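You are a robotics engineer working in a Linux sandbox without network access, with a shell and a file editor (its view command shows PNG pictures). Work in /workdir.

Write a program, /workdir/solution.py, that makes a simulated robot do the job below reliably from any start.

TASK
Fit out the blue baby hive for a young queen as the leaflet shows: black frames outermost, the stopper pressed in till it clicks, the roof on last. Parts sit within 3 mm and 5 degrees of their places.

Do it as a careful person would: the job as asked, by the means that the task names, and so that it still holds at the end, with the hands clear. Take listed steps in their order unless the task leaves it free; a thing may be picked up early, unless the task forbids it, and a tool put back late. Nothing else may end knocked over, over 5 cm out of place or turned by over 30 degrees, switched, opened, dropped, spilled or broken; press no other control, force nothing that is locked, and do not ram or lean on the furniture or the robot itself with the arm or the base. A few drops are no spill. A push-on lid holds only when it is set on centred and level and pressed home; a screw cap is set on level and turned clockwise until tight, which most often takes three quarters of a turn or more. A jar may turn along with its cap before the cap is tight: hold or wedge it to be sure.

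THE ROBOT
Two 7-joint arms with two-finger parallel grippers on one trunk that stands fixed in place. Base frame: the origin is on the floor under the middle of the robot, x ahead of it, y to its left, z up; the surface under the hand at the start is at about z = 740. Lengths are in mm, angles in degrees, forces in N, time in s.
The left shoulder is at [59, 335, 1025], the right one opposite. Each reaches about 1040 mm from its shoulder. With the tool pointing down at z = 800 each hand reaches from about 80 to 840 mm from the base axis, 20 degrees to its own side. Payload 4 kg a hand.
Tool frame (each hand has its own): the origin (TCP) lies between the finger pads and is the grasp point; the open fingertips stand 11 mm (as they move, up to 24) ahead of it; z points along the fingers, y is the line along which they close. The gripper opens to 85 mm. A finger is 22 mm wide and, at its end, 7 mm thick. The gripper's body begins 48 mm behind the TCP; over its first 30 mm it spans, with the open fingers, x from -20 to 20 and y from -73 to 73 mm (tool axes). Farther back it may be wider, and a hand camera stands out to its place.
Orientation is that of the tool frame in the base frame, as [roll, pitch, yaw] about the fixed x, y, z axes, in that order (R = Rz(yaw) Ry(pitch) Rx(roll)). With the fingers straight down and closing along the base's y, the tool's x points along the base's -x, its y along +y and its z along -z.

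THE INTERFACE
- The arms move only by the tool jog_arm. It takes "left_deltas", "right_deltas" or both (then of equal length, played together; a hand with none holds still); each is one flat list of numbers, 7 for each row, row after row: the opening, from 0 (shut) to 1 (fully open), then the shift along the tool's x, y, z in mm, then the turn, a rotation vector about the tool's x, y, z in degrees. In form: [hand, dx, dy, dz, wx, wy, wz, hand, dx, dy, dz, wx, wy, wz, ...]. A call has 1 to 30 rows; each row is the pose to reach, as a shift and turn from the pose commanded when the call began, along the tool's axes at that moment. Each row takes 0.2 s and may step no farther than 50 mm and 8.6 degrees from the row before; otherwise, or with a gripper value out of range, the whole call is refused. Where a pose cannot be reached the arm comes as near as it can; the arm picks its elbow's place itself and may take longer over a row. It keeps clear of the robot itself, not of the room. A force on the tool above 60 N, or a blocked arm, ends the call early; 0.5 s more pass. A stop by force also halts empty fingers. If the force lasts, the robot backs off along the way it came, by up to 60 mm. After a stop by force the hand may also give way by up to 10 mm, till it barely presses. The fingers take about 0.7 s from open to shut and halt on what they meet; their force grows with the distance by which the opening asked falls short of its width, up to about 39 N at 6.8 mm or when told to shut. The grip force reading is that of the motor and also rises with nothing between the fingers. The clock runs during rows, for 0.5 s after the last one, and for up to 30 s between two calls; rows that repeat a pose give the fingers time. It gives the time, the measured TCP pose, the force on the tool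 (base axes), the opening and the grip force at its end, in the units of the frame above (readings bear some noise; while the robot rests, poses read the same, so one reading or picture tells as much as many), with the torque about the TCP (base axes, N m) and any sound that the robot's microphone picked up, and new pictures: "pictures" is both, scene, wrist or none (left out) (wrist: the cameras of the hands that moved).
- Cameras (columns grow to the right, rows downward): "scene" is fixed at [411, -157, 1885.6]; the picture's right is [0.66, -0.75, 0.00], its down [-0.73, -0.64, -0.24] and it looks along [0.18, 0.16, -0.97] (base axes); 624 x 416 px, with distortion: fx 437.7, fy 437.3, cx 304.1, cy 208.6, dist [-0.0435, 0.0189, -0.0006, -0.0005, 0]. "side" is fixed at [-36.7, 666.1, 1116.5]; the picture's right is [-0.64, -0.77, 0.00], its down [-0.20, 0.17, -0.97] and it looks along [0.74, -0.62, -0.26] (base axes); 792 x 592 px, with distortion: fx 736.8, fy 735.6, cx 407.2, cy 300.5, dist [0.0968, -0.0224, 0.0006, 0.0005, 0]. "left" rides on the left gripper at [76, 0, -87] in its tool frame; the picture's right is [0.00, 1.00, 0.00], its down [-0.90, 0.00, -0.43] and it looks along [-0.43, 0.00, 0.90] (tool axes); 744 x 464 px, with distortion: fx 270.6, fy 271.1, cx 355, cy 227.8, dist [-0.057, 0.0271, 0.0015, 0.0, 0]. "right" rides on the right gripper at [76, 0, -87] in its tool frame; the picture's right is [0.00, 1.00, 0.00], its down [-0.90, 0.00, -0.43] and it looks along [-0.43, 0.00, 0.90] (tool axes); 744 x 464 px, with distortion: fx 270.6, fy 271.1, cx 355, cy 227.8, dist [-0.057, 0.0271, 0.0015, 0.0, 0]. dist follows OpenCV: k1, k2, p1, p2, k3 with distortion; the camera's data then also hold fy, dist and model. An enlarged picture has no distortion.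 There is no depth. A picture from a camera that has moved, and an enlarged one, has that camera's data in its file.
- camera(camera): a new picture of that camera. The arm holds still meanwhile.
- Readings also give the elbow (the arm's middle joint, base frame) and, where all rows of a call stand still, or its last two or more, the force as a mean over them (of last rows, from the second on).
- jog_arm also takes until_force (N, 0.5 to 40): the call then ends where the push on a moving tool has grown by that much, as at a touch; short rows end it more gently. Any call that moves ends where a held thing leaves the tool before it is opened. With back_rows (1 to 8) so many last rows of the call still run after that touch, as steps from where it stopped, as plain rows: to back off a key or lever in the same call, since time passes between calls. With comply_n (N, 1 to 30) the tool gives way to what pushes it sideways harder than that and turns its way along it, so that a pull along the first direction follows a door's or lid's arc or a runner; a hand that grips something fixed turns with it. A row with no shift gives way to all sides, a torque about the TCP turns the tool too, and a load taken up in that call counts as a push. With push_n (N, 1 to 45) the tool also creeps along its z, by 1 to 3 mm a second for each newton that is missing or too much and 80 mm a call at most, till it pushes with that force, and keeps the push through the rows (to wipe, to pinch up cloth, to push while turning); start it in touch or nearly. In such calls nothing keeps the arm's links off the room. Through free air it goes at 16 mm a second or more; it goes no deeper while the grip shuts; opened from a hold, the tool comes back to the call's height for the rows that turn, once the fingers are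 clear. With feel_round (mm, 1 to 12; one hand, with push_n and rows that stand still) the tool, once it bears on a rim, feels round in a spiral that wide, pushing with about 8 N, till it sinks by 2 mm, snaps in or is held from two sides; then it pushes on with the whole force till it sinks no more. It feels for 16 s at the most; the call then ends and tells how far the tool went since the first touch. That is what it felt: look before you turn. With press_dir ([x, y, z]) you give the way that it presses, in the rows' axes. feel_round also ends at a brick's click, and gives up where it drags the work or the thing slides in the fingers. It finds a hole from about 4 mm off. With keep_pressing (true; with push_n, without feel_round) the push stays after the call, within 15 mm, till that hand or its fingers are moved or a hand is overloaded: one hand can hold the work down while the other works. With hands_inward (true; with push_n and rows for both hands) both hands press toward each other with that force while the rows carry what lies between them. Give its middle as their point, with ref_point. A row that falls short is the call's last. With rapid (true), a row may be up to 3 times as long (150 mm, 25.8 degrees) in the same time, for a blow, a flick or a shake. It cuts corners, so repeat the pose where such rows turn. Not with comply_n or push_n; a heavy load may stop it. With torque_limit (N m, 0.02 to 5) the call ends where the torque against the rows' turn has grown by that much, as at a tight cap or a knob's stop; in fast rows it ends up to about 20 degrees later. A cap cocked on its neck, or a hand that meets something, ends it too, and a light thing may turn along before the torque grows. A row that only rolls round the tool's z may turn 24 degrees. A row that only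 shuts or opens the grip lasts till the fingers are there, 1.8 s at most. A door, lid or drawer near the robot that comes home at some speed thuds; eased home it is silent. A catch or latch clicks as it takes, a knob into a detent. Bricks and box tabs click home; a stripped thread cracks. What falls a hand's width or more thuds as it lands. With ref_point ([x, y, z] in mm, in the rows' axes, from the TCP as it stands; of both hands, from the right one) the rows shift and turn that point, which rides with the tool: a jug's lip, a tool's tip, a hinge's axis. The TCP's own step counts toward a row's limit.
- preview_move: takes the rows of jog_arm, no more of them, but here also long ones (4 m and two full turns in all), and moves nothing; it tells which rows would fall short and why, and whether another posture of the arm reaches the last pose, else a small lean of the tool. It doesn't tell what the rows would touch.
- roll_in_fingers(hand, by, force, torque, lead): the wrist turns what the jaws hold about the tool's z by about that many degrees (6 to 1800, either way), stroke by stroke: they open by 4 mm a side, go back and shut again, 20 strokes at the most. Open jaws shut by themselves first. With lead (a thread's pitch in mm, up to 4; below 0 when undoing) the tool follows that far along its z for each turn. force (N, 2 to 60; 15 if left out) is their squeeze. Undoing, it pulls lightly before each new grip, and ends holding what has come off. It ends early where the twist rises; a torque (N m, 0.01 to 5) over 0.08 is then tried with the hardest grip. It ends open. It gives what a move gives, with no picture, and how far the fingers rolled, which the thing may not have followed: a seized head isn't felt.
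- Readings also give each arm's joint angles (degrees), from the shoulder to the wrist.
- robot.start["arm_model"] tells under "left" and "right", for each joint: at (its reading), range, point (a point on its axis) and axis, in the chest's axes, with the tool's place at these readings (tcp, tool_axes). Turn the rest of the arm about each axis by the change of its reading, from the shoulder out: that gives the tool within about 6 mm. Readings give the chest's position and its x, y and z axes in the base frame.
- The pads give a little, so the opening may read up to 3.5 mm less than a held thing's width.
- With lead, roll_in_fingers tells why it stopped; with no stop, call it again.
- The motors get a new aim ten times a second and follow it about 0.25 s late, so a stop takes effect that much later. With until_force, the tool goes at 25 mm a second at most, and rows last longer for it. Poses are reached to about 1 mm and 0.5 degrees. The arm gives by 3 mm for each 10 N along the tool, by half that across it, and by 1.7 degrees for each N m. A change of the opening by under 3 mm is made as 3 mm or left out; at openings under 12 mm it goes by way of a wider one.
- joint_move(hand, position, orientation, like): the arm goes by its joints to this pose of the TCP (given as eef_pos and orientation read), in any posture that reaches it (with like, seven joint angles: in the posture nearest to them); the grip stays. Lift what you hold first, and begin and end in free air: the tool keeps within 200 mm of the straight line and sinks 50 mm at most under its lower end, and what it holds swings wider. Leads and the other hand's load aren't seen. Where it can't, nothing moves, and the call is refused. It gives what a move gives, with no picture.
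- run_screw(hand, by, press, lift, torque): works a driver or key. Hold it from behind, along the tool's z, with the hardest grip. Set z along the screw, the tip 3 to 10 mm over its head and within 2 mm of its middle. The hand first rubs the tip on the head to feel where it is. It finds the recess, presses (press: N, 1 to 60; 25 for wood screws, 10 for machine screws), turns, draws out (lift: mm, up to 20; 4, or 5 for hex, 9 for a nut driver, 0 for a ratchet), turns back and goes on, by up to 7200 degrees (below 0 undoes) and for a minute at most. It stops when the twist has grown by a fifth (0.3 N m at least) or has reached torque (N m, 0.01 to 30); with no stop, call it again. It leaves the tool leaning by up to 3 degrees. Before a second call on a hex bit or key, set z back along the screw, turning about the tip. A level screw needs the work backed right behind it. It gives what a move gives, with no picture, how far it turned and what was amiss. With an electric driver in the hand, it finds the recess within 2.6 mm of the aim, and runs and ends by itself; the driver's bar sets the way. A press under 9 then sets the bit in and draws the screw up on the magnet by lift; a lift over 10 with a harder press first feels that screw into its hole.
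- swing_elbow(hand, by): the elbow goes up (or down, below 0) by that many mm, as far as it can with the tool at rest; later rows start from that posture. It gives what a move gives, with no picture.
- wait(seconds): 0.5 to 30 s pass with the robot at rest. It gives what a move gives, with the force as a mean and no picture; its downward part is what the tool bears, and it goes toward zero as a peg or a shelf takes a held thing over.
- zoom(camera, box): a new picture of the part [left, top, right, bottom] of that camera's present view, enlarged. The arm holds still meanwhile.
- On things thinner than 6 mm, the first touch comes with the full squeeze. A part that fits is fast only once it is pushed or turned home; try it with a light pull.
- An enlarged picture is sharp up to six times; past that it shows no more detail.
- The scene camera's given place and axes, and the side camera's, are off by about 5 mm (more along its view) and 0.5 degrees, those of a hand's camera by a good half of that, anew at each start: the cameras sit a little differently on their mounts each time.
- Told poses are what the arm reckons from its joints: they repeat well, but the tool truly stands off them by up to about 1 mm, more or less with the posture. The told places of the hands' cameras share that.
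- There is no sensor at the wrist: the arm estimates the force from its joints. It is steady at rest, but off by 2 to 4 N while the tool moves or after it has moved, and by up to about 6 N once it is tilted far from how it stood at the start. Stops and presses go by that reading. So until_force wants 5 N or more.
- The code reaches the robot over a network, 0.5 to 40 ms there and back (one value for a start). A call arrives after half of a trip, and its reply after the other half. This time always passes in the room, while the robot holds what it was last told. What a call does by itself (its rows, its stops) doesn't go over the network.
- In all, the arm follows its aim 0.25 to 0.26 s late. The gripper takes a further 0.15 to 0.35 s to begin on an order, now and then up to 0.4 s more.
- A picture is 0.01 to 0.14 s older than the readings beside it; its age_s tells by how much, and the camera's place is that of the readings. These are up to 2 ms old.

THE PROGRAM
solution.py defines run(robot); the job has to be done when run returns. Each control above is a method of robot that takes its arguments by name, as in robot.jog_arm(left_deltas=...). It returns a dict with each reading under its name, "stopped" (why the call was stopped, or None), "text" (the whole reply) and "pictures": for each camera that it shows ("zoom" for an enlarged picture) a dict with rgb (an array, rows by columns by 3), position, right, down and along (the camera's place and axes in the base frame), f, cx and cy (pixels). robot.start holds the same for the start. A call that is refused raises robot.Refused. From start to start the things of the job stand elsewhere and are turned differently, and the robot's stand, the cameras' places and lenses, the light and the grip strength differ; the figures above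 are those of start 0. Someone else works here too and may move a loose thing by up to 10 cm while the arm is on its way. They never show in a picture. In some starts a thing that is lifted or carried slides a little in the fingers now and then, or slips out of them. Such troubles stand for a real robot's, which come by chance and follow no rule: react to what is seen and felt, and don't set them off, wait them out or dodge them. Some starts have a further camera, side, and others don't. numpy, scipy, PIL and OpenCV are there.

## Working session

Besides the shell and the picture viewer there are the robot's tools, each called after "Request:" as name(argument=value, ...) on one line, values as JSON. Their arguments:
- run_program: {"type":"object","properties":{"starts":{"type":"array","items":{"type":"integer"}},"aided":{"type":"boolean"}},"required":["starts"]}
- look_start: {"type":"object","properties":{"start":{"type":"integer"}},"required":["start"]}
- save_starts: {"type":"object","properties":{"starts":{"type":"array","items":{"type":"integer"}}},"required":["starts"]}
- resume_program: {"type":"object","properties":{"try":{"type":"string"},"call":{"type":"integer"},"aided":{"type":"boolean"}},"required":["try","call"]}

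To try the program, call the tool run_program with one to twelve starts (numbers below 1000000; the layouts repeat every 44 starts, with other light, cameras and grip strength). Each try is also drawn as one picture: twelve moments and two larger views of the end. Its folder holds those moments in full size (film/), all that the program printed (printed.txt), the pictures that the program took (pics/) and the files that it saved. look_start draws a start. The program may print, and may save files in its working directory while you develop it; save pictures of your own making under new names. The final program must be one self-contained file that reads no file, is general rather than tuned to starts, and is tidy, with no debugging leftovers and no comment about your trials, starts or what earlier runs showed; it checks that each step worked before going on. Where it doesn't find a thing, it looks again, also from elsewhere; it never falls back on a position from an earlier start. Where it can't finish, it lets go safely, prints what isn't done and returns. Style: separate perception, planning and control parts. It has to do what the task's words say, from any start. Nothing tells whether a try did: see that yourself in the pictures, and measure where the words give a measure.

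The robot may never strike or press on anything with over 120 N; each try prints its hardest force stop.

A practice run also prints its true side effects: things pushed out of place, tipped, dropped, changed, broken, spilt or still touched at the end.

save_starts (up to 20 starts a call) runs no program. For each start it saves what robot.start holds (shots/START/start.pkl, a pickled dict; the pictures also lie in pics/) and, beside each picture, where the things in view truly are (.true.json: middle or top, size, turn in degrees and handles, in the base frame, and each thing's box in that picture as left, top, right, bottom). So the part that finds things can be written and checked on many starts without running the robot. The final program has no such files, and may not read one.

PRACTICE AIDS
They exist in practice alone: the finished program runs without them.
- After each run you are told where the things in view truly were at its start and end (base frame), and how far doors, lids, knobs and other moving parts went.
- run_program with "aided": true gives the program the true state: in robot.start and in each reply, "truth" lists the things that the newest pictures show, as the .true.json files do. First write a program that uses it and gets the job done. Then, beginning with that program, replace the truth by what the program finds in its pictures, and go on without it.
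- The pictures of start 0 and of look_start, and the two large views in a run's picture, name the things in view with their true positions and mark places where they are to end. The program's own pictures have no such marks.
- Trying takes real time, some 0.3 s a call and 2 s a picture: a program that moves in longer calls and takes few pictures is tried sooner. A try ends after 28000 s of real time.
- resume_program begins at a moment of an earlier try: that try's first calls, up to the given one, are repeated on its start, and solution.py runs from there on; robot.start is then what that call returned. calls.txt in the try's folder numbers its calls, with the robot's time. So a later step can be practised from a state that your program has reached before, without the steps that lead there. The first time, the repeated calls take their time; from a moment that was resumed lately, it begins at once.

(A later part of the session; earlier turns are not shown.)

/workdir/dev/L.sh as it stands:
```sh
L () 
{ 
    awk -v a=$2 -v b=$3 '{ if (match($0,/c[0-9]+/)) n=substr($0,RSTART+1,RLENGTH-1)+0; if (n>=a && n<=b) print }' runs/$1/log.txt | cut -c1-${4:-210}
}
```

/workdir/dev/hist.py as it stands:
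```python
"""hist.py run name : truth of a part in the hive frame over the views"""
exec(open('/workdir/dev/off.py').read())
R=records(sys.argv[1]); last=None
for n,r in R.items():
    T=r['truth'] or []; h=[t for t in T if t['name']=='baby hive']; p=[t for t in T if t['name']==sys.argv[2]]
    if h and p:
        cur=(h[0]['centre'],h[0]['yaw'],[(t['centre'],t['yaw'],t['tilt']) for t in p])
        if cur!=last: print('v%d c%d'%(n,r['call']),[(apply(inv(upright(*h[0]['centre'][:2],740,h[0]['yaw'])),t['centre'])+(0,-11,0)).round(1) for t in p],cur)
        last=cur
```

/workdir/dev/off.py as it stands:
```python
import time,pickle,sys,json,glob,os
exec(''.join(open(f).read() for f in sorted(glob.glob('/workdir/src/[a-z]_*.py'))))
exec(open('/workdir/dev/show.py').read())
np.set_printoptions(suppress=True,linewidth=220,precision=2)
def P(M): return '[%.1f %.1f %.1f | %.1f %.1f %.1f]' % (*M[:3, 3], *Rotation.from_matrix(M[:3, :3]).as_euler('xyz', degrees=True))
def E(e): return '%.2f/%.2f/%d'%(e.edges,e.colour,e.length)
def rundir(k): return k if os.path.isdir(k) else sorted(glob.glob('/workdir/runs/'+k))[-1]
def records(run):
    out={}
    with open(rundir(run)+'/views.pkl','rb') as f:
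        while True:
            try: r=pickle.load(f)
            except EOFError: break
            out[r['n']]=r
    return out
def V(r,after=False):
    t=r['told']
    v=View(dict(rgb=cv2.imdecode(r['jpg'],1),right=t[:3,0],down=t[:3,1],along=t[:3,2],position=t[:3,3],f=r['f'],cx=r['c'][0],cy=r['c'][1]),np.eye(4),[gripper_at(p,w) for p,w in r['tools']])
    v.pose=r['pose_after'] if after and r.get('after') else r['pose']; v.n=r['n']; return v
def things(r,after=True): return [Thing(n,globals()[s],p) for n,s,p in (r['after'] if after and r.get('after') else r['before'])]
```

```bash
cd /workdir; sed -n 300,600p src/j_job.py
```

```text
                misses += 1
            self.look_again(part)
        raise Trouble(f"the {part.name} could not be picked up")

    def take_up(self, arm, part, pick):
        """Goes in, grips a part and lifts it a little; draws back and says so if that fails."""
        tool = pick.tool(part.pose)
        arm.set_opening(pick.opening)
        over = arm.raised(pick.entry @ tool)
        if gap(arm.aim, over)[1] > 1 or gap(arm.aim, over)[0] > 45:
            arm.travel(over)
        way_in = [tool] if np.allclose(pick.entry, np.eye(4)) else [pick.entry @ tool, tool]
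        if arm.move(*way_in, touch=TOUCH):
            if arm.take(part, pick):
                self.scene.seats.pop(part, None)
                self.taken_from = part.pose
                arm.move(pick.exit @ tool, shift(z=25) @ pick.exit @ tool, step=10)
                return True
            arm.set_opening(pick.opening)
        arm.move(pick.entry @ arm.aim, step=10)
        arm.rise()
        return False

    def work_loose(self, fetching):
        """Makes a part easier to get at, by sliding the hive or by dragging it; tells if it did."""
        part, scene = fetching.part, self.scene
        self.find_table_edge(part.middle()[1])
        scene.seats.pop(part, None)
        drag_cost, drag = plan_drag(fetching, scene)
        if scene.in_hive(part):
            scene.seat(part, scene.hive)
        slide_cost, goal = plan_room(fetching, scene)
        if slide_cost < drag_cost and self.slide_hive(lambda: goal):
            return True
        if drag is None:
            return False
        arm, force = self.put_to_work(drag.chain), DRAG_FORCE / (2 if fetching.soft else 1)
        self.park(arm.partner)
        arm.set_opening(0)
        if arm.travel(shift(z=6) @ drag.tool):
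            arm.press_down(force)
            arm.press_down(force, drag.way)
            part.pose = shift(*drag.way) @ part.pose
        arm.rise()
        return True

    def look_again(self, part):
        """Searches for a part that is not where it was: first with those that stood by it, then alone."""
        arm, scene = self.usual_arm(part), self.scene
        if part in self.strays or part in scene.seats:
            scene.lose(part)
            self.locate(part)
        else:
            self.strays.add(part)
            loose = [step.part.middle() for step in self.open_steps() if self.usual_arm(step.part) is arm]
            self.take_stock(self.put_to_work(arm.chain), np.median(loose, axis=0), SEARCH_PLACES[:2])

    def measure_load(self, arm, views):
        """Fits the part that an arm holds; tells whether the views show it in the fingers."""
        part, grip = arm.load, arm.grip
        part.pose = arm.pose @ grip.centred(arm.hold)
        if not self.scene.track(views, part, grip.play(2, 2), grip.play(6, 8), grip.play(10, 16)):
            return False
        if part.symmetry < 1:
            part.face(yaw_of(arm.pose @ arm.hold))
        arm.hold = inv(arm.pose) @ part.pose
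        return True

    def meet(self, pick):
        """Holds the part out to the idle hand, which measures it from two places before its grip."""
        giver, taker, part = self.worker, self.worker.partner, self.worker.load
        tools = {giver: inv(giver.hold), taker: pick.twin @ pick.grip.tool}
        meeting = meeting_pose(tools[self.left], tools[self.right], part.shape.centre,
                               self.skyline() + max(part.shape.radius, 60) + 90)
        self.park(taker)
        taker.set_opening(FULL_OPENING)
        giver.travel(shift(y=150 * giver.side) @ meeting @ tools[giver])
        taker.travel(shift(y=120 * taker.side, z=50) @ meeting @ tools[taker] @ shift(z=-130))
        giver.move(meeting @ tools[giver], step=30)
        views = [taker.look(part.box(25))]
        taker.move(meeting @ tools[taker] @ shift(z=-90), touch=TOUCH)
        views.append(taker.look(part.box(25)))
        if self.measure_load(giver, views):
            return True
        middle, half = giver.pose[:3, 3], 2 * part.shape.radius
        for trial, proof in self.scene.hunt(views, part, middle - half, middle + half, [part.pose])[:1]:
            if proof.proves:
                giver.hold = inv(giver.pose) @ trial.pose
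        return False

    def hand_over(self, fetching):
        """Passes the part to the other hand, which takes it by a better grip."""
        giver, taker, part = self.worker, self.worker.partner, fetching.part
        giver.move(giver.raised(giver.aim), step=15)
        self.measure_load(giver, [giver.look(part.box(25))])
        for _ in range(ATTEMPTS):
            held = replace(giver.grip, tool=inv(giver.hold))
            pick = next(filter(None, (fetching.next_pass(giver.chain, held, room) for room in HAND_ROOMS)), None)
            if pick is None:
                break
            grip = pick.grip.twinned(pick.twin)
            if self.meet(pick) and hands_fit(replace(giver.grip, tool=inv(giver.hold)), grip, 2):
                taker.set_opening(grip.approach_opening)
                tool = part.pose @ grip.tool
                if taker.move(tool @ shift(z=-40), tool, touch=TOUCH) and taker.take(part, pick):
                    giver.let_go(giver.grip.approach_opening)
                    self.worker = taker
            for arm in (giver, taker) if self.worker is taker else (taker, giver):
                if not arm.load:
                    arm.move(arm.aim @ shift(z=-90), step=15)
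                arm.move(shift(y=150 * arm.side) @ arm.aim, step=30)
            if self.worker is taker:
                return self.park(giver)
        raise Trouble(f"the {part.name} could not be passed to the other hand")

    def fetch(self, step):
        """Gets the step's part into a hand, by a grip that can set it in place; tells if it did."""
        arm = self.usual_arm(step.part)
        fetching = Fetching(step, (arm.chain, arm.partner.chain))
        if not self.pick(fetching):
            return False
        for _ in range(ATTEMPTS):
            if self.worker.grip in step.grips:
                return True
            self.hand_over(fetching)
        raise Trouble(f"the {step.part.name} could not be turned upright")

    # ---------------------------------------------------------------- putting in place

    def sense(self, step):
        """Measures the held part and what takes it, with the cameras of both hands."""
        arm, part, scene = self.worker, step.part, self.scene
        points = np.r_[part.box(10), scene.hive.box()]
        views = self.look_together(arm, [arm.look(points)], points)
        if step.base is not scene.hive:
            scene.track(views, step.base, NUDGED, least=0.7)
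        if not self.measure_load(arm, views):
            raise Trouble(f"the {part.name} is not where it was in the fingers")

    def align(self, step, gate):
        arm = self.worker
        for _ in range(4):
            self.sense(step)
            distance, angle = gap(step.part.pose, step.target(gate))
            arm.move(arm.tool_for(step.target(gate)), step=10, touch=TOUCH)
            if distance < (5 if gate == step.gates[0] else 2) and angle < 2:
                return

    def lower(self, step, drop):
        """Lowers the part to a height over its place, trying again beside it wherever it catches."""
        arm, gate, touch = self.worker, step.gates[-1], TOUCH
        for x, y in DITHER:
            way = (gate[0] + x, gate[1] + y, gate[2]), (x, y, drop or -1.0)
            arm.move(*(arm.tool_for(step.target(offset)) for offset in way), step=10, touch=touch)
            if arm.grip.soft:
                self.sense(step)
            height = (inv(step.target()) @ step.part.pose)[2, 3]
            if height < drop + 2.5:
                return
            gate = (*gate[:2], min(height + 6, step.gates[-1][2]))
            touch = TOUCH if arm.grip.soft else FIRM_TOUCH
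            arm.move(shift(z=4) @ arm.aim, step=10)
            arm.move(arm.tool_for(step.target(gate)), step=10, touch=TOUCH)
            self.align(step, gate)
        raise Trouble(f"the {step.part.name} does not go into its place")

    def place(self, step):
        """Sets the held part in its place and lets it go as low as the fingers can reach."""
        arm, part, grip, scene = self.worker, step.part, self.worker.grip, self.scene
        arm.travel(arm.tool_for(step.target(step.gates[0])))
        self.align(step, step.gates[0])
        for gate in step.gates[1:]:
            arm.move(arm.tool_for(step.target(gate)), step=10, touch=TOUCH)
            self.align(step, gate)
        drop = release_height(arm.tool_for(step.target()), (grip.width, grip.release_opening),
                              scene.others(part))
        self.lower(step, drop)
        arm.let_go(grip.release_opening)
        arm.rise()

    def press_home(self, step):
        """Presses on the stopper with the shut fingers, ever harder, till it clicks."""
        arm, part = self.worker, step.part
        pushes = top_grips((0, 0, part.shape.high[2]), 0, (20, 10, 30, 40))
        tool = part.pose @ easiest_grip(arm.chain, pushes, [shift(z=8) @ part.pose], []).tool
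        arm.set_opening(0)
        arm.travel(shift(z=8) @ tool)
        arm.move(shift(z=-3) @ tool, step=5, touch=TOUCH)
        clicked = any(arm.press_down(force) for force in PRESSES)
        arm.rise()
        return clicked

    def inspect(self, step):
        """Looks for a part in or just over its place; tells whether it is there."""
        arm, part, scene = self.worker, step.part, self.scene
        placed = part.at(step.target())
        top = placed.points(part.shape.centre * (1, 1, 0) + part.shape.high * UP)
        middle = arm.viewpoint(top, 200, yaw_of(placed.pose @ step.grips[0].tool), 15)
        arm.set_opening(FULL_OPENING)
        views = []
        for aside in both(40 * arm.side):
            arm.travel(middle @ shift(y=aside))
            views.append(arm.look(np.r_[placed.box(20), scene.hive.box()]))
        part.pose = placed.pose
        views = self.look_together(arm, views, scene.hive.box(25))
        if step.base is not scene.hive:
            scene.track(views, step.base, NUDGED, least=0.6)
        if not scene.settle(views, part, step.target(), np.arange(0, step.gates[-1][2], 6)):
            scene.lose(part)
            return False
        if part.symmetry < 360:
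            part.face(yaw_of(step.target()))
        scene.seat(part, step.base)
        return True

    def sits(self, step):
        """Checks that a part is in its place; presses the stopper till it clicks."""
        if not (self.at_hive(step, self.inspect) and step.within(np.add(TOLERANCE, 1))):
            return False
        if step.part is self.scene.stopper:
            if not (self.press_home(step) and self.at_hive(step, self.inspect)):
                return False
        return step.grips[0].soft or step.within(TOLERANCE)

    def fit_part(self, step):
        part = step.part
        self.worker = self.usual_arm(part)
        self.at_hive(step)
        for _ in range(ATTEMPTS):
            try:
                if part.pose is None:
                    self.locate(part)
                if self.fetch(step):
                    self.at_hive(step, self.place)
                if self.sits(step):
                    self.done.append(step)
                    return
            except Slipped as slip:
                print(slip)
                self.scene.lose(part)
                self.worker.rise()
            except Trouble as trouble:
                if not self.worker.load:
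                    raise
                print(trouble)
                self.put_down(self.worker)
                self.scene.lose(part)
        raise Trouble(f"the {part.name} does not sit in its place")

    def put_down(self, arm):
        """Sets what a hand holds down where it was taken from."""
        arm.rise()
        spot = self.taken_from
        if gap(arm.load.pose, spot)[1] > 60:
            spot = pose(arm.load.pose[:3, :3], spot[:3, 3])
        arm.travel(arm.raised(arm.tool_for(spot)))
        arm.move(arm.tool_for(spot), touch=TOUCH)
        arm.let_go(arm.width + 8)
        arm.rise()

    def withdraw(self):
        """Puts down whatever a hand still holds and takes both hands away."""
        for arm in (self.left, self.right):
            try:
                if arm.load:
                    self.put_down(arm)
                self.park(arm)
            except (Trouble, self.robot.Refused) as trouble:
                print(f"The {arm.hand} hand could not be put away: {trouble}")

    def run(self):
        try:
            self.survey()
            self.draw_hive_near()
            for step in self.open_steps():
                self.fit_part(step)
                if not near_origin(self.scene.hive, self.hive_origin):
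                    self.draw_hive_near()
            print("Done: the hive is fitted out.")
        except (Trouble, self.robot.Refused) as trouble:
            names = ", ".join(step.part.name for step in self.open_steps())
            print(f"Not done: {names}. Stopped because {trouble}.")
        self.withdraw()


def run(robot):
    Job(robot).run()
```

```bash
cd /workdir; cat src/i_control.py
```

```text
# ======================================================================
# Control
# ======================================================================

MOST_ROWS = 30
SIGHT_TILT = 15.0
LIGHT_GRIP = 2.5


class Trouble(Exception):
    """Something keeps a step from being finished."""


class Slipped(Trouble):
    """A part has left the fingers."""


class HiveMoved(Trouble):
    """The hive is not where it was."""


def eased_path(start, end, step):
    """Poses from start to end, slow at both ends, no more than a step (mm) apart."""
    distance, angle = gap(start, end)
    count = int(np.ceil(1.6 * max(distance / step, angle / min(8.0, step / 4), 0.5)))
    twist = to_twist(inv(start) @ end)
    shares = (1 - np.cos(np.pi * np.arange(1, count + 1) / count)) / 2
    return [start @ from_twist(share * twist) for share in shares] + [end]


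class Arm:
    """One arm with its gripper and its camera."""

    def __init__(self, robot, readings, hand, skyline):
        self.robot, self.readings, self.hand, self.skyline = robot, readings, hand, skyline
        self.side = 1 if hand == "left" else -1
        chest = pose(nearest_rotation(np.transpose(readings["chest axes"])),
                     readings["chest position"])
        self.chain = Chain(readings["arm_model"][hand], chest)
        self.lens = readings["pictures"][hand]
        self.camera = inv(self.pose) @ camera_pose(self.lens)
        self.mount, self.bias = np.eye(4), np.eye(4)
        self.home = shift(500, 410 * self.side, 1150) @ tool_turn(0, 40)
        self.aim = self.pose
        self.opening = FULL_OPENING
        self.load, self.hold, self.grip = None, None, None
        self.heard = ""
        self.partner = None

    def read(self, name):
        return self.readings[f"{self.hand}_{name}"]

    @property
    def pose(self):
        rotation = Rotation.from_euler("xyz", self.read("orientation"), degrees=True)
        return pose(rotation.as_matrix(), self.read("eef_pos"))

    @property
    def width(self):
        return self.read("gripper_width")

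    def gripper(self):
        return gripper_at(self.pose, self.width)

    def grip_force(self):
        """The grip force; a light one as the mean of several readings."""
        forces = [self.read("gripper_force")]
        while len(forces) < 3 and np.mean(forces) < 2 * LIGHT_GRIP:
            self.readings.update(self.robot.wait(seconds=0.5))
            forces.append(self.read("gripper_force"))
        return np.mean(forces)

    def spans(self, width, slack=2.0):
        """Whether the jaws stand as they would on something that wide, or wider by the slack."""
        return max(0.3, width - 4.5) < self.width < width + slack

    def tool_for(self, target):
        """The pose of the tool that brings the load to a target."""
        return target @ inv(self.hold)

    def _note(self, reply):
        self.readings.update(reply)
        self.heard = str(reply.get("heard") or "")
        if self.load is None:
            return
        self.load.pose = self.pose @ self.hold
        pressing = self.read("gripper_force") > 0.6 or self.grip_force() > 0.4
        if not (pressing and self.spans(self.grip.width, FULL_OPENING)):
            part, self.load, self.aim = self.load, None, self.pose
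            raise Slipped(f"the {part.name} slipped out of the fingers")

    def _play(self, path, **options):
        """Plays poses as rows; tells whether all of them ran."""
        for first in range(0, len(path), MOST_ROWS):
            poses, back = path[first:first + MOST_ROWS], inv(self.aim)
            rows = [float(value) for target in poses
                    for value in (self.opening / FULL_OPENING, *to_twist(back @ target))]
            reply = self.robot.jog_arm(**{f"{self.hand}_deltas": rows}, **options)
            self.aim = poses[-1]
            self._note(reply)
            if reply["stopped"] or "out of reach" in reply["text"] or gap(self.pose, self.aim)[0] > 10:
                self.aim = self.pose
                return False
        return True

    def move(self, *targets, step=45.0, touch=None):
        """Goes straight to each target, or to a touch of that many newtons; tells if it arrived."""
        path = []
        for target in targets:
            path += eased_path(path[-1] if path else self.aim, target, step)
        ran = self._play(path, **({"until_force": touch} if touch else {}))
        distance, angle = gap(self.pose, targets[-1])
        return ran and distance < 3 and angle < 2

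    def press_down(self, force, way=None):
        """Presses straight down, at rest or along a way; tells whether something clicked."""
        path = [self.aim] * 10 if way is None else eased_path(self.aim, shift(*way) @ self.aim, 12)
        self._play(path, push_n=force, press_dir=(self.aim[:3, :3].T @ -UP).tolist())
        self.aim = self.pose
        return "snap" in self.heard or "click" in self.heard

    def set_opening(self, opening):
        opening = min(opening, FULL_OPENING)
        if opening != self.opening:
            self.opening = opening
            self._play([self.aim] * 3)

    def take(self, part, pick):
        """Shuts the fingers on a part and keeps track of it; tells whether they caught it."""
        grip = pick.grip
        for opening in grip.closings:
            self.set_opening(opening)
            if self.spans(grip.width, 8 if pick.skew else 3) and self.grip_force() > LIGHT_GRIP:
                part.pose = part.pose @ pick.twin
                self.load, self.grip = part, grip
                self.hold = grip.centred(inv(self.pose) @ part.pose)
                return True
            self.set_opening(grip.release_opening)
        return False

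    def let_go(self, opening):
        self.load = None
        self.set_opening(opening)

    def raised(self, tool, spare=0.0):
        """The pose over this one at which gripper and load pass over everything."""
        carried = [gripper_at(tool, self.width)]
        if self.load:
            carried.append(self.load.at(tool @ self.hold))
        return raised(self.chain, tool, carried, self.skyline() + spare)

    def rise(self):
        """Goes gently up and out of everything."""
        self.move(self.raised(shift(z=40) @ self.aim), step=12)

    def swing(self, target):
        """Goes through free air into a posture with room to work; straight if the joints can't."""
        angles = Rotation.from_matrix(target[:3, :3]).as_euler("xyz", degrees=True)
        for posture in (self.chain.solve(target), np.array(self.read("joint angles"))):
            try:
                reply = self.robot.joint_move(hand=self.hand, position=target[:3, 3].tolist(),
                                              orientation=angles.tolist(), like=posture.tolist())
            except self.robot.Refused:
                continue
            self._note(reply)
            self.aim = target if gap(self.pose, target)[0] < 2 else self.pose
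            return
        self.move(target)

    def cramped(self):
        angles, (low, high) = np.array(self.read("joint angles")), self.chain.limits.T
        return np.delete(np.minimum(angles - low, high - angles), 3).min() < 12

    def travel(self, target):
        """Goes up, across and down to a target; tells if it arrived."""
        step = 30.0 if self.load else 45.0
        start, over = self.raised(self.aim), self.raised(target)
        if gap(start, over)[1] < 75:
            if self.move(start, over, step=step) and not self.cramped():
                return self.move(target, step=step)
        spare = 60 + (self.load.shape.radius if self.load else 0)
        self.move(self.raised(self.aim, spare), step=step)
        self.swing(self.raised(target, spare))
        return self.move(over, target, step=step)

    def viewpoint(self, target, distance, heading, elevation):
        """The tool's pose for a look at a point, past the fingers and within easy reach.

        The camera looks along the heading, about so many degrees off the vertical.
        """
        def looking(angle):
            tool = tool_turn(heading, angle + SIGHT_TILT)
            ray = apply(tool_turn(heading, angle), UP)
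            return shift(*(target - distance * ray - apply(tool, self.camera[:3, 3]))) @ tool

        tools = [looking(elevation + change) for change in sorted(range(-30, 41, 5), key=abs)]
        return self.raised(min(tools, key=lambda tool: strain(self.chain, [tool], spare=25)))

    def bearing(self, point):
        """The heading from the shoulder to a point."""
        x, y, _ = point - self.chain.shoulder
        return np.degrees(np.arctan2(y, x))

    def _frame(self, points):
        """The box in the camera's picture that holds the points."""
        size = np.array(self.lens["rgb"].shape[1::-1])
        if points is None:
            return [0, 0, *size.tolist()]
        local = apply(inv(self.pose @ self.camera), points)
        flat = local[:, :2] / np.maximum(local[:, 2:], 10.0)
        spread = np.minimum((flat ** 2).sum(1, keepdims=True), 3.0)
        first, second = self.lens["dist"][:2] if "dist" in self.lens else (0.0, 0.0)
        pixels = flat * (1 + first * spread + second * spread ** 2) * self.lens["f"]
        pixels = np.clip(pixels + (self.lens["cx"], self.lens["cy"]), 0, size)
        low, high = pixels.min(0), pixels.max(0)
        half = size / 2 * np.clip(((high - low + 24) / size).max(), 0.2, 1.0)
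        middle = np.clip((low + high) / 2, half, size - half)
        return np.rint(np.r_[middle - half, middle + half]).astype(int).tolist()

    def look(self, points=None):
        """A view that is enlarged to the points; without points, all that the camera shows."""
        reply = self.robot.zoom(camera=self.hand, box=self._frame(points))
        return View(reply["pictures"]["zoom"], self.mount, [self.gripper(), self.partner.gripper()])
```

```bash
cd /workdir; . dev/L.sh; python3 dev/hist.py 035_start102 feeder; python3 dev/hist.py 035_start102 'fondant block' | cut -c1-150; L 035_start102 125 175 230
```

```text
v1 c5 [array([-438.5, -102.2,   56. ])] ([752.0, 3.0, 797.0], -80.0, [([586.0, 419.0, 796.0], -89.0, 0)])
v17 c62 [array([-422.9, -109.7,   56. ])] ([714.0, 4.0, 797.0], -86.0, [([586.0, 419.0, 796.0], -89.0, 0)])
v31 c114 [array([ 97. ,   0.3, 187. ])] ([714.0, 4.0, 797.0], -86.0, [([732.0, -92.0, 927.0], -86.0, 0)])
v33 c118 [array([ 96.1,   1.3, 168. ])] ([714.0, 4.0, 797.0], -86.0, [([733.0, -91.0, 908.0], -85.0, 0)])
v35 c122 [array([ 98. ,   0.2, 114. ])] ([714.0, 4.0, 797.0], -86.0, [([732.0, -93.0, 854.0], -85.0, 0)])
v37 c131 [array([98.1,  1.2, 58. ])] ([714.0, 4.0, 797.0], -86.0, [([733.0, -93.0, 798.0], -85.0, 0)])
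v48 c166 [array([96. , -0.7, 58. ])] ([714.0, 4.0, 797.0], -86.0, [([731.0, -91.0, 798.0], -85.0, 0)])
v181 c674 [array([96. ,  0.3, 58. ])] ([714.0, 4.0, 797.0], -86.0, [([732.0, -91.0, 798.0], -85.0, 0)])
v200 c728 [array([96. , -0.7, 58. ])] ([714.0, 4.0, 797.0], -86.0, [([731.0, -91.0, 798.0], -85.0, 0)])
v212 c774 [array([95. ,  0.4, 58. ])] ([714.0, 4.0, 797.0], -86.0, [([732.0, -90.0, 798.0], -85.0, 0)])
v217 c797 [array([96. ,  0.3, 58. ])] ([714.0, 5.0, 797.0], -86.0, [([732.0, -90.0, 798.0], -85.0, 0)])
v1 c5 [array([-212.2,  -97.5,   44. ]), array([-223.4, -166.6,   44. ])] ([752.0, 3.0, 797.0], -80.0, [([630.0, 197.0, 784.0], -89.0, 0), ([560.0, 196
v17 c62 [array([-198.4,  -81.3,   44. ]), array([-202.3, -151.2,   44. ])] ([714.0, 4.0, 797.0], -86.0, [([630.0, 197.0, 784.0], -89.0, 0), ([560.0, 1
v42 c151 [array([-198.4,  -81.3,   44. ]), array([ 97.8,  26.3, 174. ])] ([714.0, 4.0, 797.0], -86.0, [([630.0, 197.0, 784.0], -89.0, 0), ([758.0, -91
v44 c155 [array([-198.4,  -81.3,   44. ]), array([ 97.7,  24.3, 121. ])] ([714.0, 4.0, 797.0], -86.0, [([630.0, 197.0, 784.0], -89.0, 0), ([756.0, -91
v46 c159 [array([-198.4,  -81.3,   44. ]), array([98.6, 23.2, 92. ])] ([714.0, 4.0, 797.0], -86.0, [([630.0, 197.0, 784.0], -89.0, 0), ([755.0, -92.0,
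v48 c166 [array([-198.4,  -81.3,   44. ]), array([95.4, 20.4, 50. ])] ([714.0, 4.0, 797.0], -86.0, [([630.0, 197.0, 784.0], -89.0, 0), ([752.0, -89.0,
v53 c191 [array([ 95.3, -24.7, 174. ]), array([95.4, 20.4, 50. ])] ([714.0, 4.0, 797.0], -86.0, [([707.0, -92.0, 914.0], -85.0, 1), ([752.0, -89.0, 79
v55 c195 [array([ 97.3, -23.8, 121. ]), array([95.4, 20.4, 50. ])] ([714.0, 4.0, 797.0], -86.0, [([708.0, -94.0, 861.0], -85.0, 0), ([752.0, -89.0, 79
v57 c199 [array([ 96.4, -22.8,  90. ]), array([95.4, 20.4, 50. ])] ([714.0, 4.0, 797.0], -86.0, [([709.0, -93.0, 830.0], -85.0, 0), ([752.0, -89.0, 79
v59 c206 [array([ 96.4, -22.8,  50. ]), array([95.4, 20.4, 50. ])] ([714.0, 4.0, 797.0], -86.0, [([709.0, -93.0, 790.0], -84.0, 0), ([752.0, -89.0, 79
v212 c774 [array([ 95.5, -21.7,  50. ]), array([94.4, 20.5, 50. ])] ([714.0, 4.0, 797.0], -86.0, [([710.0, -92.0, 790.0], -84.0, 0), ([752.0, -88.0, 7
v217 c797 [array([ 96.5, -21.8,  50. ]), array([95.4, 20.4, 50. ])] ([714.0, 5.0, 797.0], -86.0, [([710.0, -92.0, 790.0], -84.0, 0), ([752.0, -88.0, 7
   .c125 jog_a l t268 [731.9, -80.8, 859.1] w 5.9 41.9 F [0.9, 0.7, 3.9] q [0, 88, -97, 42, 62, 64, 50] {'until_force': 6.0} stopped in row 13 (left hand): the force on the tool changed by as much as was asked; the commanded pose 
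c125 v36    res feeder False [0.86 0.08 1.17] [-0.05 -0.17  0.19]
   .c126 jog_a l t270 [732.0, -80.8, 859.2] w 12.9 0.2 F [0.7, 0.9, 2.9] q [0, 88, -97, 42, 62, 64, 50]   
   .c127 jog_a l t272 [731.4, -80.7, 905.4] w 12.9 0.1 F [1.6, 0.2, 0.4] q [1, 84, -97, 40, 59, 67, 49]   
   .c128 jog_a l t274 [731.3, -80.7, 905.5] w 84.8 0.1 F [1.5, 0.1, 0.5] q [1, 84, -97, 40, 59, 67, 49]   
   .c129 jog_a l t276 [766.1, -4.6, 911.9] w 84.8 0.0 F [1.2, 0.1, 1.7] q [1, 82, -95, 27, 57, 78, 59]   
   .c130 jog_a l t277 [766.0, -4.6, 911.9] w 84.8 0.1 F [1.0, -0.2, 1.8] q [1, 82, -95, 27, 57, 78, 59]   
   .c132 jog_a l t278 [686.1, -10.5, 911.9] w 84.8 0.0 F [0.6, 0.4, 1.7] q [-11, 81, -95, 59, 60, 67, 40]   
   .c133 jog_a l t279 [686.3, -10.7, 911.7] w 84.8 0.1 F [0.7, 1.1, 1.7] q [-11, 81, -95, 59, 60, 67, 40]   
c135 v39 track hive True ['0.88/0.99/3972'] [725.3 5.3 740.2 | -0.0 0.2 -85.5]
c135 v39 track hive True ['0.78/0.96/2188', '0.75/1.00/2256'] [725.4 5.1 739.9 | 0.1 0.1 -85.4]
c135 v39 inspect feeder True [-0.77  0.73 -0.05 -0.09  0.39  0.17]
c135 v39 ====== fondant block
c135 v39 plan fondant block L own w21.0 ax0 cost 0.0 skew0 open35 [554.3 196.3 832.6 | 179.4 -40.2 2.3] (array([ 0.,  0., -0.]), array([ 0.,  0., -0.])) cpu 0.2
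   .c136 jog_a l t284 [686.2, -11.1, 955.6] w 84.8 0.0 F [0.3, 1.1, 1.3] q [-10, 78, -97, 55, 59, 71, 40]   
   .c137 joint l t292 [556.9, 116.5, 956.8] w 84.8 0.1 F [-0.3, -1.8, -0.6] q [-9, 39, -68, 114, 90, 61, -107]   
   .c138 jog_a l t294 [556.7, 116.1, 896.9] w 84.8 0.1 F [0.7, 0.3, 1.6] q [-5, 45, -62, 118, 101, 61, -117]   
c139 v40 confirm fondant block True [560.8 196.0 748.0 | 0.2 0.4 -88.7] 0.97/1.00/176
   .c140 jog_a l t296 [554.2, 195.7, 896.5] w 84.8 0.0 F [2.0, -1.1, 0.5] q [-18, 42, -64, 125, 106, 55, -116]   
   .c141 jog_a l t297 [554.2, 195.4, 896.3] w 84.8 0.1 F [2.0, -1.1, 0.5] q [-18, 42, -64, 125, 106, 55, -116]   
c142 v41 confirm fondant block True [560.5 195.6 749.2 | -0.1 0.2 -88.8] 0.80/1.00/220
   .c143 jog_a l t299 [554.2, 195.4, 896.3] w 34.7 0.1 F [2.1, -0.9, 0.6] q [-18, 42, -64, 125, 106, 55, -116]   
   .c144 jog_a l t302 [553.8, 195.4, 834.3] w 34.7 0.1 F [-0.7, -0.1, 1.0] q [-14, 52, -58, 128, 118, 61, -126] {'until_force': 6.0}  
   .c145 jog_a l t304 [553.6, 195.1, 834.6] w 20.4 3.2 F [0.6, 1.1, 2.6] q [-14, 52, -58, 128, 118, 60, -126]   
   .c146 wait r t304 [631.3, -241.1, 952.3] w 84.8 0.1 F [3.0, -1.6, -1.2] q [-56, 69, -63, 96, 151, -36, -67]   
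   .c147 wait r t306 [631.3, -241.1, 952.3] w 84.8 0.1 F [3.0, -1.6, -1.2] q [-56, 69, -63, 96, 151, -36, -67]   
   .c148 jog_a l t308 [554.0, 195.4, 859.6] w 20.4 3.0 F [-0.1, -0.7, -0.5] q [-16, 48, -60, 127, 113, 58, -122]   
c148 v41    res fondant block True [ 0.14 -0.    0.15] [-0.1   0.01 -0.1 ]
   .c149 jog_a l t314 [751.7, -92.3, 965.5] w 20.4 3.2 F [0.8, 0.7, -1.0] q [27, 65, -55, 42, 86, 73, -71]   
c149 v41    res fondant block True [-0.08  0.26 -0.3 ] [ 0.1   0.12 -0.02]
   .c150 jog_a l t314 [751.5, -92.4, 964.5] w 20.4 3.5 F [1.5, 1.5, -0.5] q [27, 65, -55, 42, 86, 73, -71]   
c150 v41    res fondant block True [-0.28  0.15 -0.59] [ 0.1   0.12 -0.12]
c152 v43 track hive True ['0.89/0.98/3960'] [725.3 5.0 740.0 | 0.1 0.1 -85.5]
c152 v43 track hive True ['0.86/0.99/1904'] [725.2 5.1 740.0 | 0.1 0.1 -85.5]
c152 v43 track feeder False ['0.70/0.78/235', '0.56/1.00/170'] 
c152 v43 track fondant block True ['0.85/1.00/108', '0.84/1.00/308'] 
c152 v43   sense fondant block [ -1.6    3.14 125.69   0.61   0.82  -0.36] bias [0.09 0.48 0.49 0.14 0.03 0.22] hold [-0.4 -6.5 86.0 | 179.1 -39.4 90.8]
   .c153 jog_a l t316 [751.9, -91.9, 965.8] w 20.4 3.5 F [2.8, -0.4, 0.6] q [27, 65, -55, 41, 85, 73, -71] {'until_force': 6.0}  
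c153 v43    res fondant block True [-0.34  0.18 -0.08] [0.21 0.02 0.12]
   .c154 jog_a l t319 [750.1, -92.2, 911.7] w 20.4 3.3 F [-0.5, 0.5, 0.4] q [26, 68, -54, 46, 88, 70, -77] {'until_force': 6.0}  
c154 v43    res fondant block True [-0.17  0.61 -0.18] [0.21 0.02 0.12]
c156 v45 track hive True ['0.88/0.99/3020'] [725.3 5.1 739.9 | 0.0 0.1 -85.5]
c156 v45 track hive True ['0.79/0.98/2168'] [724.9 5.2 740.3 | -0.1 0.1 -85.5]
c156 v45 track feeder True ['0.86/0.90/347', '0.65/1.00/147'] 
c156 v45 track fondant block True ['0.91/1.00/106', '0.75/0.95/148'] 
c156 v45   sense fondant block [ 0.44  0.22 72.85 -0.92 -0.71  0.51] bias [-0.02  0.06  0.9  -0.06  0.08  0.22] hold [-0.2 -7.1 85.5 | -179.5 -40.4 89.6]
   .c157 jog_a l t321 [749.6, -93.3, 911.7] w 20.4 2.6 F [0.4, -0.7, 0.1] q [26, 68, -54, 48, 89, 69, -78] {'until_force': 6.0}  
c157 v45    res fondant block True [ 0.19 -0.85 -0.05] [-0.24 -0.1   0.  ]
c157 v45 lower fondant block 44.0
   .c158 jog_a l t324 [748.2, -93.2, 882.6] w 20.4 3.1 F [0.8, 0.5, 2.6] q [26, 69, -52, 50, 90, 67, -81] {'until_force': 6.0}  
c158 v45    res fondant block True [-0.14 -0.84 -0.15] [-0.24 -0.1   0.  ]
c160 v47 track hive True ['0.86/0.98/1972'] [724.9 5.3 740.4 | -0.2 0.1 -85.5]
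c160 v47 track hive True ['0.84/0.99/1908'] [724.9 4.8 740.2 | -0.2 0.1 -85.5]
c160 v47 track feeder False ['0.86/0.60/340', '0.61/1.00/147'] 
c160 v47 track fondant block True ['0.88/1.00/106', '0.81/0.86/38'] 
c160 v47   sense fondant block [-0.18 -0.1  44.07  0.27  0.2  -0.01] bias [ 0.45  0.09  0.66 -0.05  0.04  0.18] hold [-0.2 -6.9 85.4 | 179.9 -40.2 90.0]
   .c161 jog_a l t326 [748.2, -93.1, 882.7] w 26.3 0.1 F [0.5, 0.5, 3.5] q [26, 69, -52, 50, 90, 67, -81]   
   .c162 jog_a l t328 [748.2, -93.0, 923.2] w 26.3 0.1 F [0.3, 1.2, -1.3] q [26, 67, -54, 47, 88, 70, -77]   
   .c163 jog_a l t330 [748.2, -93.0, 923.2] w 85.1 0.1 F [0.2, 1.2, -1.3] q [26, 67, -54, 47, 88, 70, -77]   
   .c164 jog_a l t332 [678.6, -57.9, 919.7] w 85.1 0.1 F [0.0, -1.0, 0.9] q [19, 62, -60, 60, 80, 74, -79]   
   .c165 jog_a l t333 [678.7, -58.1, 919.7] w 85.1 0.0 F [-0.1, -0.9, 1.2] q [19, 62, -60, 60, 80, 74, -79]   
   .c167 jog_a l t334 [684.3, -137.7, 919.8] w 85.1 0.1 F [1.1, 1.0, -0.3] q [32, 68, -57, 39, 79, 78, -71]   
   .c168 jog_a l t335 [684.3, -137.5, 920.3] w 85.1 0.1 F [1.2, 1.0, -0.7] q [32, 68, -57, 39, 79, 78, -71]   
c170 v50 track hive True ['0.84/0.98/1980'] [724.8 4.7 740.2 | -0.1 0.1 -85.5]
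c170 v50 track hive True ['0.82/0.95/3800', '0.80/0.99/3216'] [725.1 5.1 740.3 | -0.1 0.1 -85.5]
c170 v50 track feeder True ['0.74/0.77/650', '0.81/0.90/602', '0.46/1.00/15'] 
c170 v50 inspect fondant block True [-0.33 -0.79  0.1   0.46 -0.26  0.36]
c170 v50 ====== fondant block
c170 v50 plan fondant block L own w21.0 ax0 cost 0.0 skew0 open35 [624.6 198.2 833.0 | 179.2 -39.9 1.7] (array([ 0.,  0., -0.]), array([ 0.,  0., -0.])) cpu 0.1
   .c171 jog_a l t341 [625.7, 118.3, 897.9] w 85.1 0.0 F [0.9, 0.3, 0.8] q [-6, 48, -59, 107, 100, 56, -106]   
   .c172 jog_a l t342 [625.7, 118.1, 897.6] w 85.1 0.0 F [0.9, 0.4, 0.8] q [-6, 48, -59, 107, 100, 56, -106]   
c173 v51 confirm fondant block True [630.6 196.7 750.4 | 0.1 0.8 -88.8] 0.98/1.00/180
   .c174 jog_a l t344 [623.3, 195.7, 897.0] w 85.1 0.0 F [0.1, -0.8, 1.0] q [-17, 46, -59, 114, 103, 51, -104]   
   .c175 jog_a l t345 [623.3, 195.4, 896.8] w 85.1 0.0 F [0.1, -0.7, 1.0] q [-17, 46, -59, 114, 103, 52, -104]   
```

```bash
cd /workdir; cat dev/off.py; cat dev/multi.py; cat dev/trace.py; cat dev/hooks.py; cat dev/build.py; cat dev/goon.py
```

```text
import time,pickle,sys,json,glob,os
exec(''.join(open(f).read() for f in sorted(glob.glob('/workdir/src/[a-z]_*.py'))))
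exec(open('/workdir/dev/show.py').read())
np.set_printoptions(suppress=True,linewidth=220,precision=2)
def P(M): return '[%.1f %.1f %.1f | %.1f %.1f %.1f]' % (*M[:3, 3], *Rotation.from_matrix(M[:3, :3]).as_euler('xyz', degrees=True))
def E(e): return '%.2f/%.2f/%d'%(e.edges,e.colour,e.length)
def rundir(k): return k if os.path.isdir(k) else sorted(glob.glob('/workdir/runs/'+k))[-1]
def records(run):
    out={}
    with open(rundir(run)+'/views.pkl','rb') as f:
        while True:
            try: r=pickle.load(f)
            except EOFError: break
            out[r['n']]=r
    return out
def V(r,after=False):
    t=r['told']
    v=View(dict(rgb=cv2.imdecode(r['jpg'],1),right=t[:3,0],down=t[:3,1],along=t[:3,2],position=t[:3,3],f=r['f'],cx=r['c'][0],cy=r['c'][1]),np.eye(4),[gripper_at(p,w) for p,w in r['tools']])
    v.pose=r['pose_after'] if after and r.get('after') else r['pose']; v.n=r['n']; return v
def things(r,after=True): return [Thing(n,globals()[s],p) for n,s,p in (r['after'] if after and r.get('after') else r['before'])]
"""multi.py cols run:n ..."""
exec(open('/workdir/dev/off.py').read())
ims=[]; C={}
for a in sys.argv[2:]:
    run,n=a.split(':'); R=C.setdefault(run,None) or records(run); C[run]=R; n=int(n)
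    v=V(R[n],True); th=things(R[n]); ims.append(overlay(v,[] if os.environ.get('RAW') else th,th,gamma=float(os.environ.get('G',.8)),label='%s v%d c%d %s'%(run,n,R[n]['call'],R[n]['hand'])))
sheet(ims,int(sys.argv[1]),sc=float(os.environ.get('SC',1)))
def E_(e): return '%.2f/%.2f/%d' % (e.edges, e.colour, e.length)
def wrapm(cls, name, after=None, before=None):
    f = getattr(cls, name)
    def g(s, *a, **k):
        if before: before(s, *a, **k)
        r = f(s, *a, **k)
        if after: after(r, s, *a, **k)
        return r
    setattr(cls, name, g)
def rel(step): return to_twist(inv(step.target()) @ step.part.pose)
def a_confirm(r, s, views, thing, *a): mark(views); log('confirm', thing.name, r, P(thing.pose), E_(evidence(views[-1:], thing, s.known())))
def a_search(r, s, views, thing, *a): mark(views); log('search', thing.name, r and P(thing.pose), r and E_(evidence(views, thing, s.known())))
def a_track(r, s, views, thing, *a, **k):
    mark(views); log('track', thing.name, r, [E_(evidence([v], thing, s.known())) for v in views], P(thing.pose) if thing is s.hive else '')
wrapm(Scene, 'confirm', a_confirm); wrapm(Scene, 'search', a_search); wrapm(Scene, 'track', a_track)
wrapm(Job, 'sense', lambda r, s, step, *a: log('  sense', step.part.name, rel(step), 'bias', to_twist(inv(s.scene.hive.pose) @ s.worker.partner.bias @ s.scene.hive.pose), 'hold', P(inv(s.worker.hold))))
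def relm(step):
    if step.part.pose is None: return None
    m = shift(*step.part.shape.centre); return to_twist(inv(step.target() @ m) @ step.part.pose @ m)
wrapm(Job, 'inspect', lambda r, s, step: (mark([v for _, v in DEV['views'][-3:]]), log('inspect', step.part.name, r, relm(step)), (r and step.within((2.3, 4))) or print('! inspect', r, step.part.name, relm(step))))
wrapm(Job, 'lower', before=lambda s, step, drop: log('lower', step.part.name, drop))
wrapm(Job, 'press_home', lambda r, s, step: log('pressed', r))
wrapm(Job, 'take_stock', before=lambda s, arm, *a: s.hive_origin is not None and print('! stock again c%d' % DEV['calls'], arm.hand))
wrapm(Job, 'find_hive_again', before=lambda s, arm: print('! hive again c%d' % DEV['calls'], arm.hand))
_trouble = Trouble.__init__
def _note_trouble(s, *a): _trouble(s, *a); print('! c%d' % DEV['calls'], *a)
Trouble.__init__ = _note_trouble
def truth_log(s):
    for t in DEV.get('last_truth') or []: print('   T', t['name'], t['centre'], t['yaw'], t['tilt'])
wrapm(Job, 'calibrate', lambda r, s, arm: log('mount', arm.hand, to_twist(arm.mount), P(s.scene.hive.pose)))
def save_state(s, step=None):
    sc = s.scene; allt = [sc.hive, sc.board, *sc.inner_parts, *sc.top_parts]
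    st = dict(poses=[None if t.pose is None else t.pose.tolist() for t in allt], seats=[(allt.index(p), allt.index(b), r.tolist()) for p, (b, r) in sc.seats.items()], done=[s.steps.index(x) for x in s.done], origin=s.hive_origin.tolist(), seen=[(allt.index(t), p.pose.tolist()) for t, p in sc.last_seen.items()], pal={shape_name(k): {str(c): np.concatenate(b)[::2].tolist() for c, b in v.items()} for k, v in sc.palettes.items()}, arms=[(a.mount.tolist(), a.aim.tolist(), a.opening, a.camera.tolist(), a.bias.tolist()) for a in (s.left, s.right)], start={k: v for k, v in DEV['start'].items() if k in ('arm_model',)}, lens={h: {k: (np.asarray(v).tolist()) for k, v in DEV['start']['pictures'][h].items() if k != 'rgb'} for h in ('left', 'right')})
    open('state_%d.txt' % DEV['calls'], 'w').write(repr(st))
wrapm(Job, 'fit_part', before=lambda s, step: (log('======', step.part.name), save_state(s)))
wrapm(Job, '__init__', lambda r, s, robot: DEV.update(job=s, start=robot.start))
_plan = plan_hive_pose
def plan_hive_pose(scene, *a):
    r = _plan(scene, *a); log('hive plan', P(scene.hive.pose), '->', P(r)); return r
def a_hunt(r, s, views, part, *a):
    for t, e in r[:4]: log('  hunt', part.name, P(t.pose), t.middle(), E_(e))
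    if r:
        old = part.pose; part.pose = r[0][0].pose; mark(views); part.pose = old
def b_hunt(s, views, part, low, high, hints=()):
    with open('hunts.pkl', 'ab') as f: pickle.dump(dict(views=[v.n for v in views], name=part.name, shape=shape_name(part.shape), low=low, high=high, hints=list(hints), others=[(t.name, shape_name(t.shape), t.pose.copy()) for t in s.others(part)], pal={str(c): np.concatenate(b) for c, b in s.palettes[part.shape].items()}, truth=[t for t in DEV.get('last_truth') or []]), f)
wrapm(Scene, 'hunt', a_hunt, b_hunt)
def a_locate(r, s, part):
    names = {'black frame': 'foundation frame', 'stopper': 'feed hole stopper', 'roof': 'hive roof'}
    T = [t for c, t in DEV['truth'].get(names.get(part.name, part.name), []) if c >= DEV['calls'] - 8]
    t = min(T, key=lambda t: np.linalg.norm(t['centre'] - part.middle())) if T else None
    print('! located c%d v%d' % (DEV['calls'], DEV['n']), part.name, part.middle().round(), 'lean %.0f' % lean_of(part.pose), t and ('err %.1f tilt %s' % (np.linalg.norm(t['centre'] - part.middle()), t['tilt'])))
wrapm(Job, 'locate', a_locate, lambda s, part: s.hive_origin is not None and save_state(s))
def G_(s, p): return p and '%s %s w%.1f ax%d cost %.1f skew%d open%.0f' % ('L' if p.chain is DEV['job'].left.chain else 'R', 'own' if p.grip in s.step.grips else 'any', p.grip.width, abs(p.grip.tool[:3, 1]).argmax(), p.grip.cost, p.skew, p.opening)
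def a_pick(r, s, around):
    if DEV.get('whatif') or s.step not in DEV['job'].steps: return log('bare plan', bool(r))
    height = around.height
    log('plan', s.part.name, G_(s, r), r and P(r.tool(s.part.pose)), r and (r.entry[:3, 3], r.exit[:3, 3]), 'cpu %.1f' % (time.process_time() - DEV['t1']))
    if not r or r.skew or r.grip not in s.step.grips or r.chain is not s.chains[0]:
        print('! plan', G_(s, r))
        with open('plans.pkl', 'ab') as f: pickle.dump(dict(call=DEV['calls'], n=DEV['n'], step=DEV['job'].steps.index(s.step), things=snapshot(), part=s.part.pose, target=s.step.base.pose, height=height, failed=s.failed, table=DEV['job'].scene.table.pose), f)
wrapm(Fetching, 'pick', a_pick, lambda *a: DEV.update(t1=time.process_time()))
wrapm(Job, 'meet', lambda r, s, pick: log('meet', r, 'hold moved', to_twist(inv(s.worker.grip.tool) @ inv(s.worker.hold))), lambda s, pick: print('! meet c%d v%d' % (DEV['calls'], DEV['n']), 'w%.1f ax%d' % (pick.grip.width, abs(pick.grip.tool[:3, 1]).argmax())))
wrapm(Scene, 'find_table_edge', lambda r, s, views, spot: log('table', r, P(s.table.pose), E_(evidence(views, s.table, s.known()))))
wrapm(Scene, 'confirm_fallen', lambda r, s, views, part: (mark(views), log('confirm_fallen', part.name, r, P(part.pose))))
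wrapm(Job, 'take_up', lambda r, s, arm, part, pick: r or print('! take_up failed c%d' % DEV['calls']))
_plan_drag = plan_drag
def plan_drag(f, scene):
    t = time.process_time(); c, r = _plan_drag(f, scene); print('! drag c%d' % DEV['calls'], '%.0f' % c, r and ('L' if r.chain is DEV['job'].left.chain else 'R', P(r.tool), r.way.round()), '%.0fs' % (time.process_time() - t)); return c, r
_plan_room = plan_room
def plan_room(f, scene):
    t = time.process_time(); c, r = _plan_room(f, scene); print('! room %.0f' % c, r is not None and (r - scene.hive.pose)[:2, 3].round(), '%.0fs' % (time.process_time() - t)); return c, r
_cost_after = cost_after
def cost_after(*a):
    DEV['whatif'] = True; r = _cost_after(*a); DEV['whatif'] = False; return r
_run = run
def run(robot): dev_run(robot, _run)
wrapm(Arm, 'move', lambda r, s, *t, **k: s.load and log('   res', s.load.name, r, (s.pose @ s.hold - t[-1] @ s.hold)[:3, 3], Rotation.from_matrix(s.pose[:3, :3] @ t[-1][:3, :3].T).as_rotvec(degrees=True)))
# ---------------- development hooks ----------------
import pickle, time, os, traceback
np.set_printoptions(suppress=True, linewidth=220, precision=2)
DEV = dict(n=0, calls=0, views=[], truth={}, t0=time.process_time())
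def P(M): return '[%.1f %.1f %.1f | %.1f %.1f %.1f]' % (*M[:3, 3], *Rotation.from_matrix(M[:3, :3]).as_euler('xyz', degrees=True))
def log(*a): print('c%d v%d' % (DEV['calls'], DEV['n']), *a)
class Spy:
    def __init__(s, r): s.r = r; s.start = r.start; s.Refused = r.Refused
    def __getattr__(s, name):
        f = getattr(s.r, name)
        def g(**kw):
            r = f(**kw)
            DEV['calls'] += 1
            for t in r.get('truth', []) or []: DEV['truth'].setdefault(t['name'], []).append((DEV['calls'], t))
            DEV['last_truth'] = r.get('truth')
            if name not in ('zoom', 'camera', 'preview_move'):
                h = kw.get('hand') or ('left' if 'left_deltas' in kw else 'right')
                extra = {k: v for k, v in r.items() if not k.startswith(('left_', 'right_', 'chest')) and 'joints allow' not in k and k not in ('text', 't', 'pictures', 'stopped', 'truth')}
                print('   .c%d' % DEV['calls'], name[:5], h[0], 't%.0f' % r['t'], r[h + '_eef_pos'], 'w', r[h + '_gripper_width'], r[h + '_gripper_force'], 'F', r[h + '_ft_force'], 'q', [round(x) for x in r[h + '_joint angles']], {k: v for k, v in kw.items() if k in ('until_force', 'push_n')} or '', r['stopped'] or '', extra or '')
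            return r
        return g
_look = Arm.look
def look(s, points=None):
    v = _look(s, points); DEV['n'] += 1; v.n = DEV['n']; v.hand = s.hand
    v.rec = dict(n=v.n, call=DEV['calls'], hand=s.hand, jpg=cv2.imencode('.jpg', v.image.astype(np.uint8), [cv2.IMWRITE_JPEG_QUALITY, 96, cv2.IMWRITE_JPEG_SAMPLING_FACTOR, cv2.IMWRITE_JPEG_SAMPLING_FACTOR_444])[1], told=v.told, pose=v.pose.copy(), f=v.focal, c=v.principal, tools=[(a.pose, a.width) for a in (s, s.partner)], truth=DEV.get('last_truth'), before=snapshot(), after=None)
    DEV['views'].append((v.rec, v)); flush(4); return v
Arm.look = look
def shape_name(sh): return [k for k, x in globals().items() if x is sh and k.isupper()][0]
def snapshot():
    job = DEV.get('job')
    return [(t.name, shape_name(t.shape), t.pose.copy()) for t in job.scene.known()] if job else []
def mark(views):
    for v in views:
        if hasattr(v, 'rec'): v.rec['after'] = snapshot(); v.rec['pose_after'] = v.pose.copy()
def flush(keep):
    while len(DEV['views']) > keep:
        rec, v = DEV['views'].pop(0)
        with open('views.pkl', 'ab') as f: pickle.dump(rec, f)
def dev_run(robot, main):
    import sys
    out = sys.stdout; sys.stdout = open('log.txt', 'w', buffering=1)
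    try: main(Spy(robot))
    except Exception: traceback.print_exc(file=sys.stdout); traceback.print_exc(file=out, limit=-3)
    finally:
        flush(0); log('cpu', time.process_time() - DEV['t0']); sys.stdout.close(); sys.stdout = out
        print(''.join(l for l in open('log.txt') if l.startswith(('!', 'Not done', 'Done')))[-DEV.get('tail', 900):])
"""python3 dev/build.py [extra.py ...] [RUN:CALL ...] : concatenates src + dev hooks into solution.py; 'final' for no hooks"""
import sys,glob
src=''.join(open(f).read() for f in sorted(glob.glob('/workdir/src/[a-z]_*.py')))
states=[]
if sys.argv[1:]!=['final']:
    for f in ['hooks.py']+sys.argv[1:]:
        if ':' in f:
            run,call=f.split(':'); d=sorted(glob.glob('/workdir/runs/'+run+'*'))[-1]
            states.append('(%s, %s)'%(call,open(f'{d}/state_{call}.txt').read()))
        else: src+='\n\n'+open('/workdir/dev/'+f).read()
if states: src+='\n\nSTATES = ['+',\n'.join(states)+']\n'+open('/workdir/dev/resume.py').read()
open('/workdir/solution.py','w').write(src)
compile(src,'solution.py','exec'); print(len(src.splitlines()),'lines')
_fit_part = Job.fit_part
def fit_part(s, step):
    try:
        _fit_part(s, step)
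        if step in DEV.get('dropped', ()): print('! RECOVERED', step.part.name)
    except Trouble as t:
        print('! SKIPPING', step.part.name)
        s.withdraw(); s.robot.camera(camera='scene')
        s.done.append(step)
        if step.part.pose is None: step.part.pose = shift(z=-1000)
        for o in s.open_steps():
            if o.base is step.part: s.done.append(o)
            if o.part.pose is None: s.done.append(o); o.part.pose = shift(z=-1000)
Job.fit_part = lambda s, step: step in s.done or fit_part(s, step)
```

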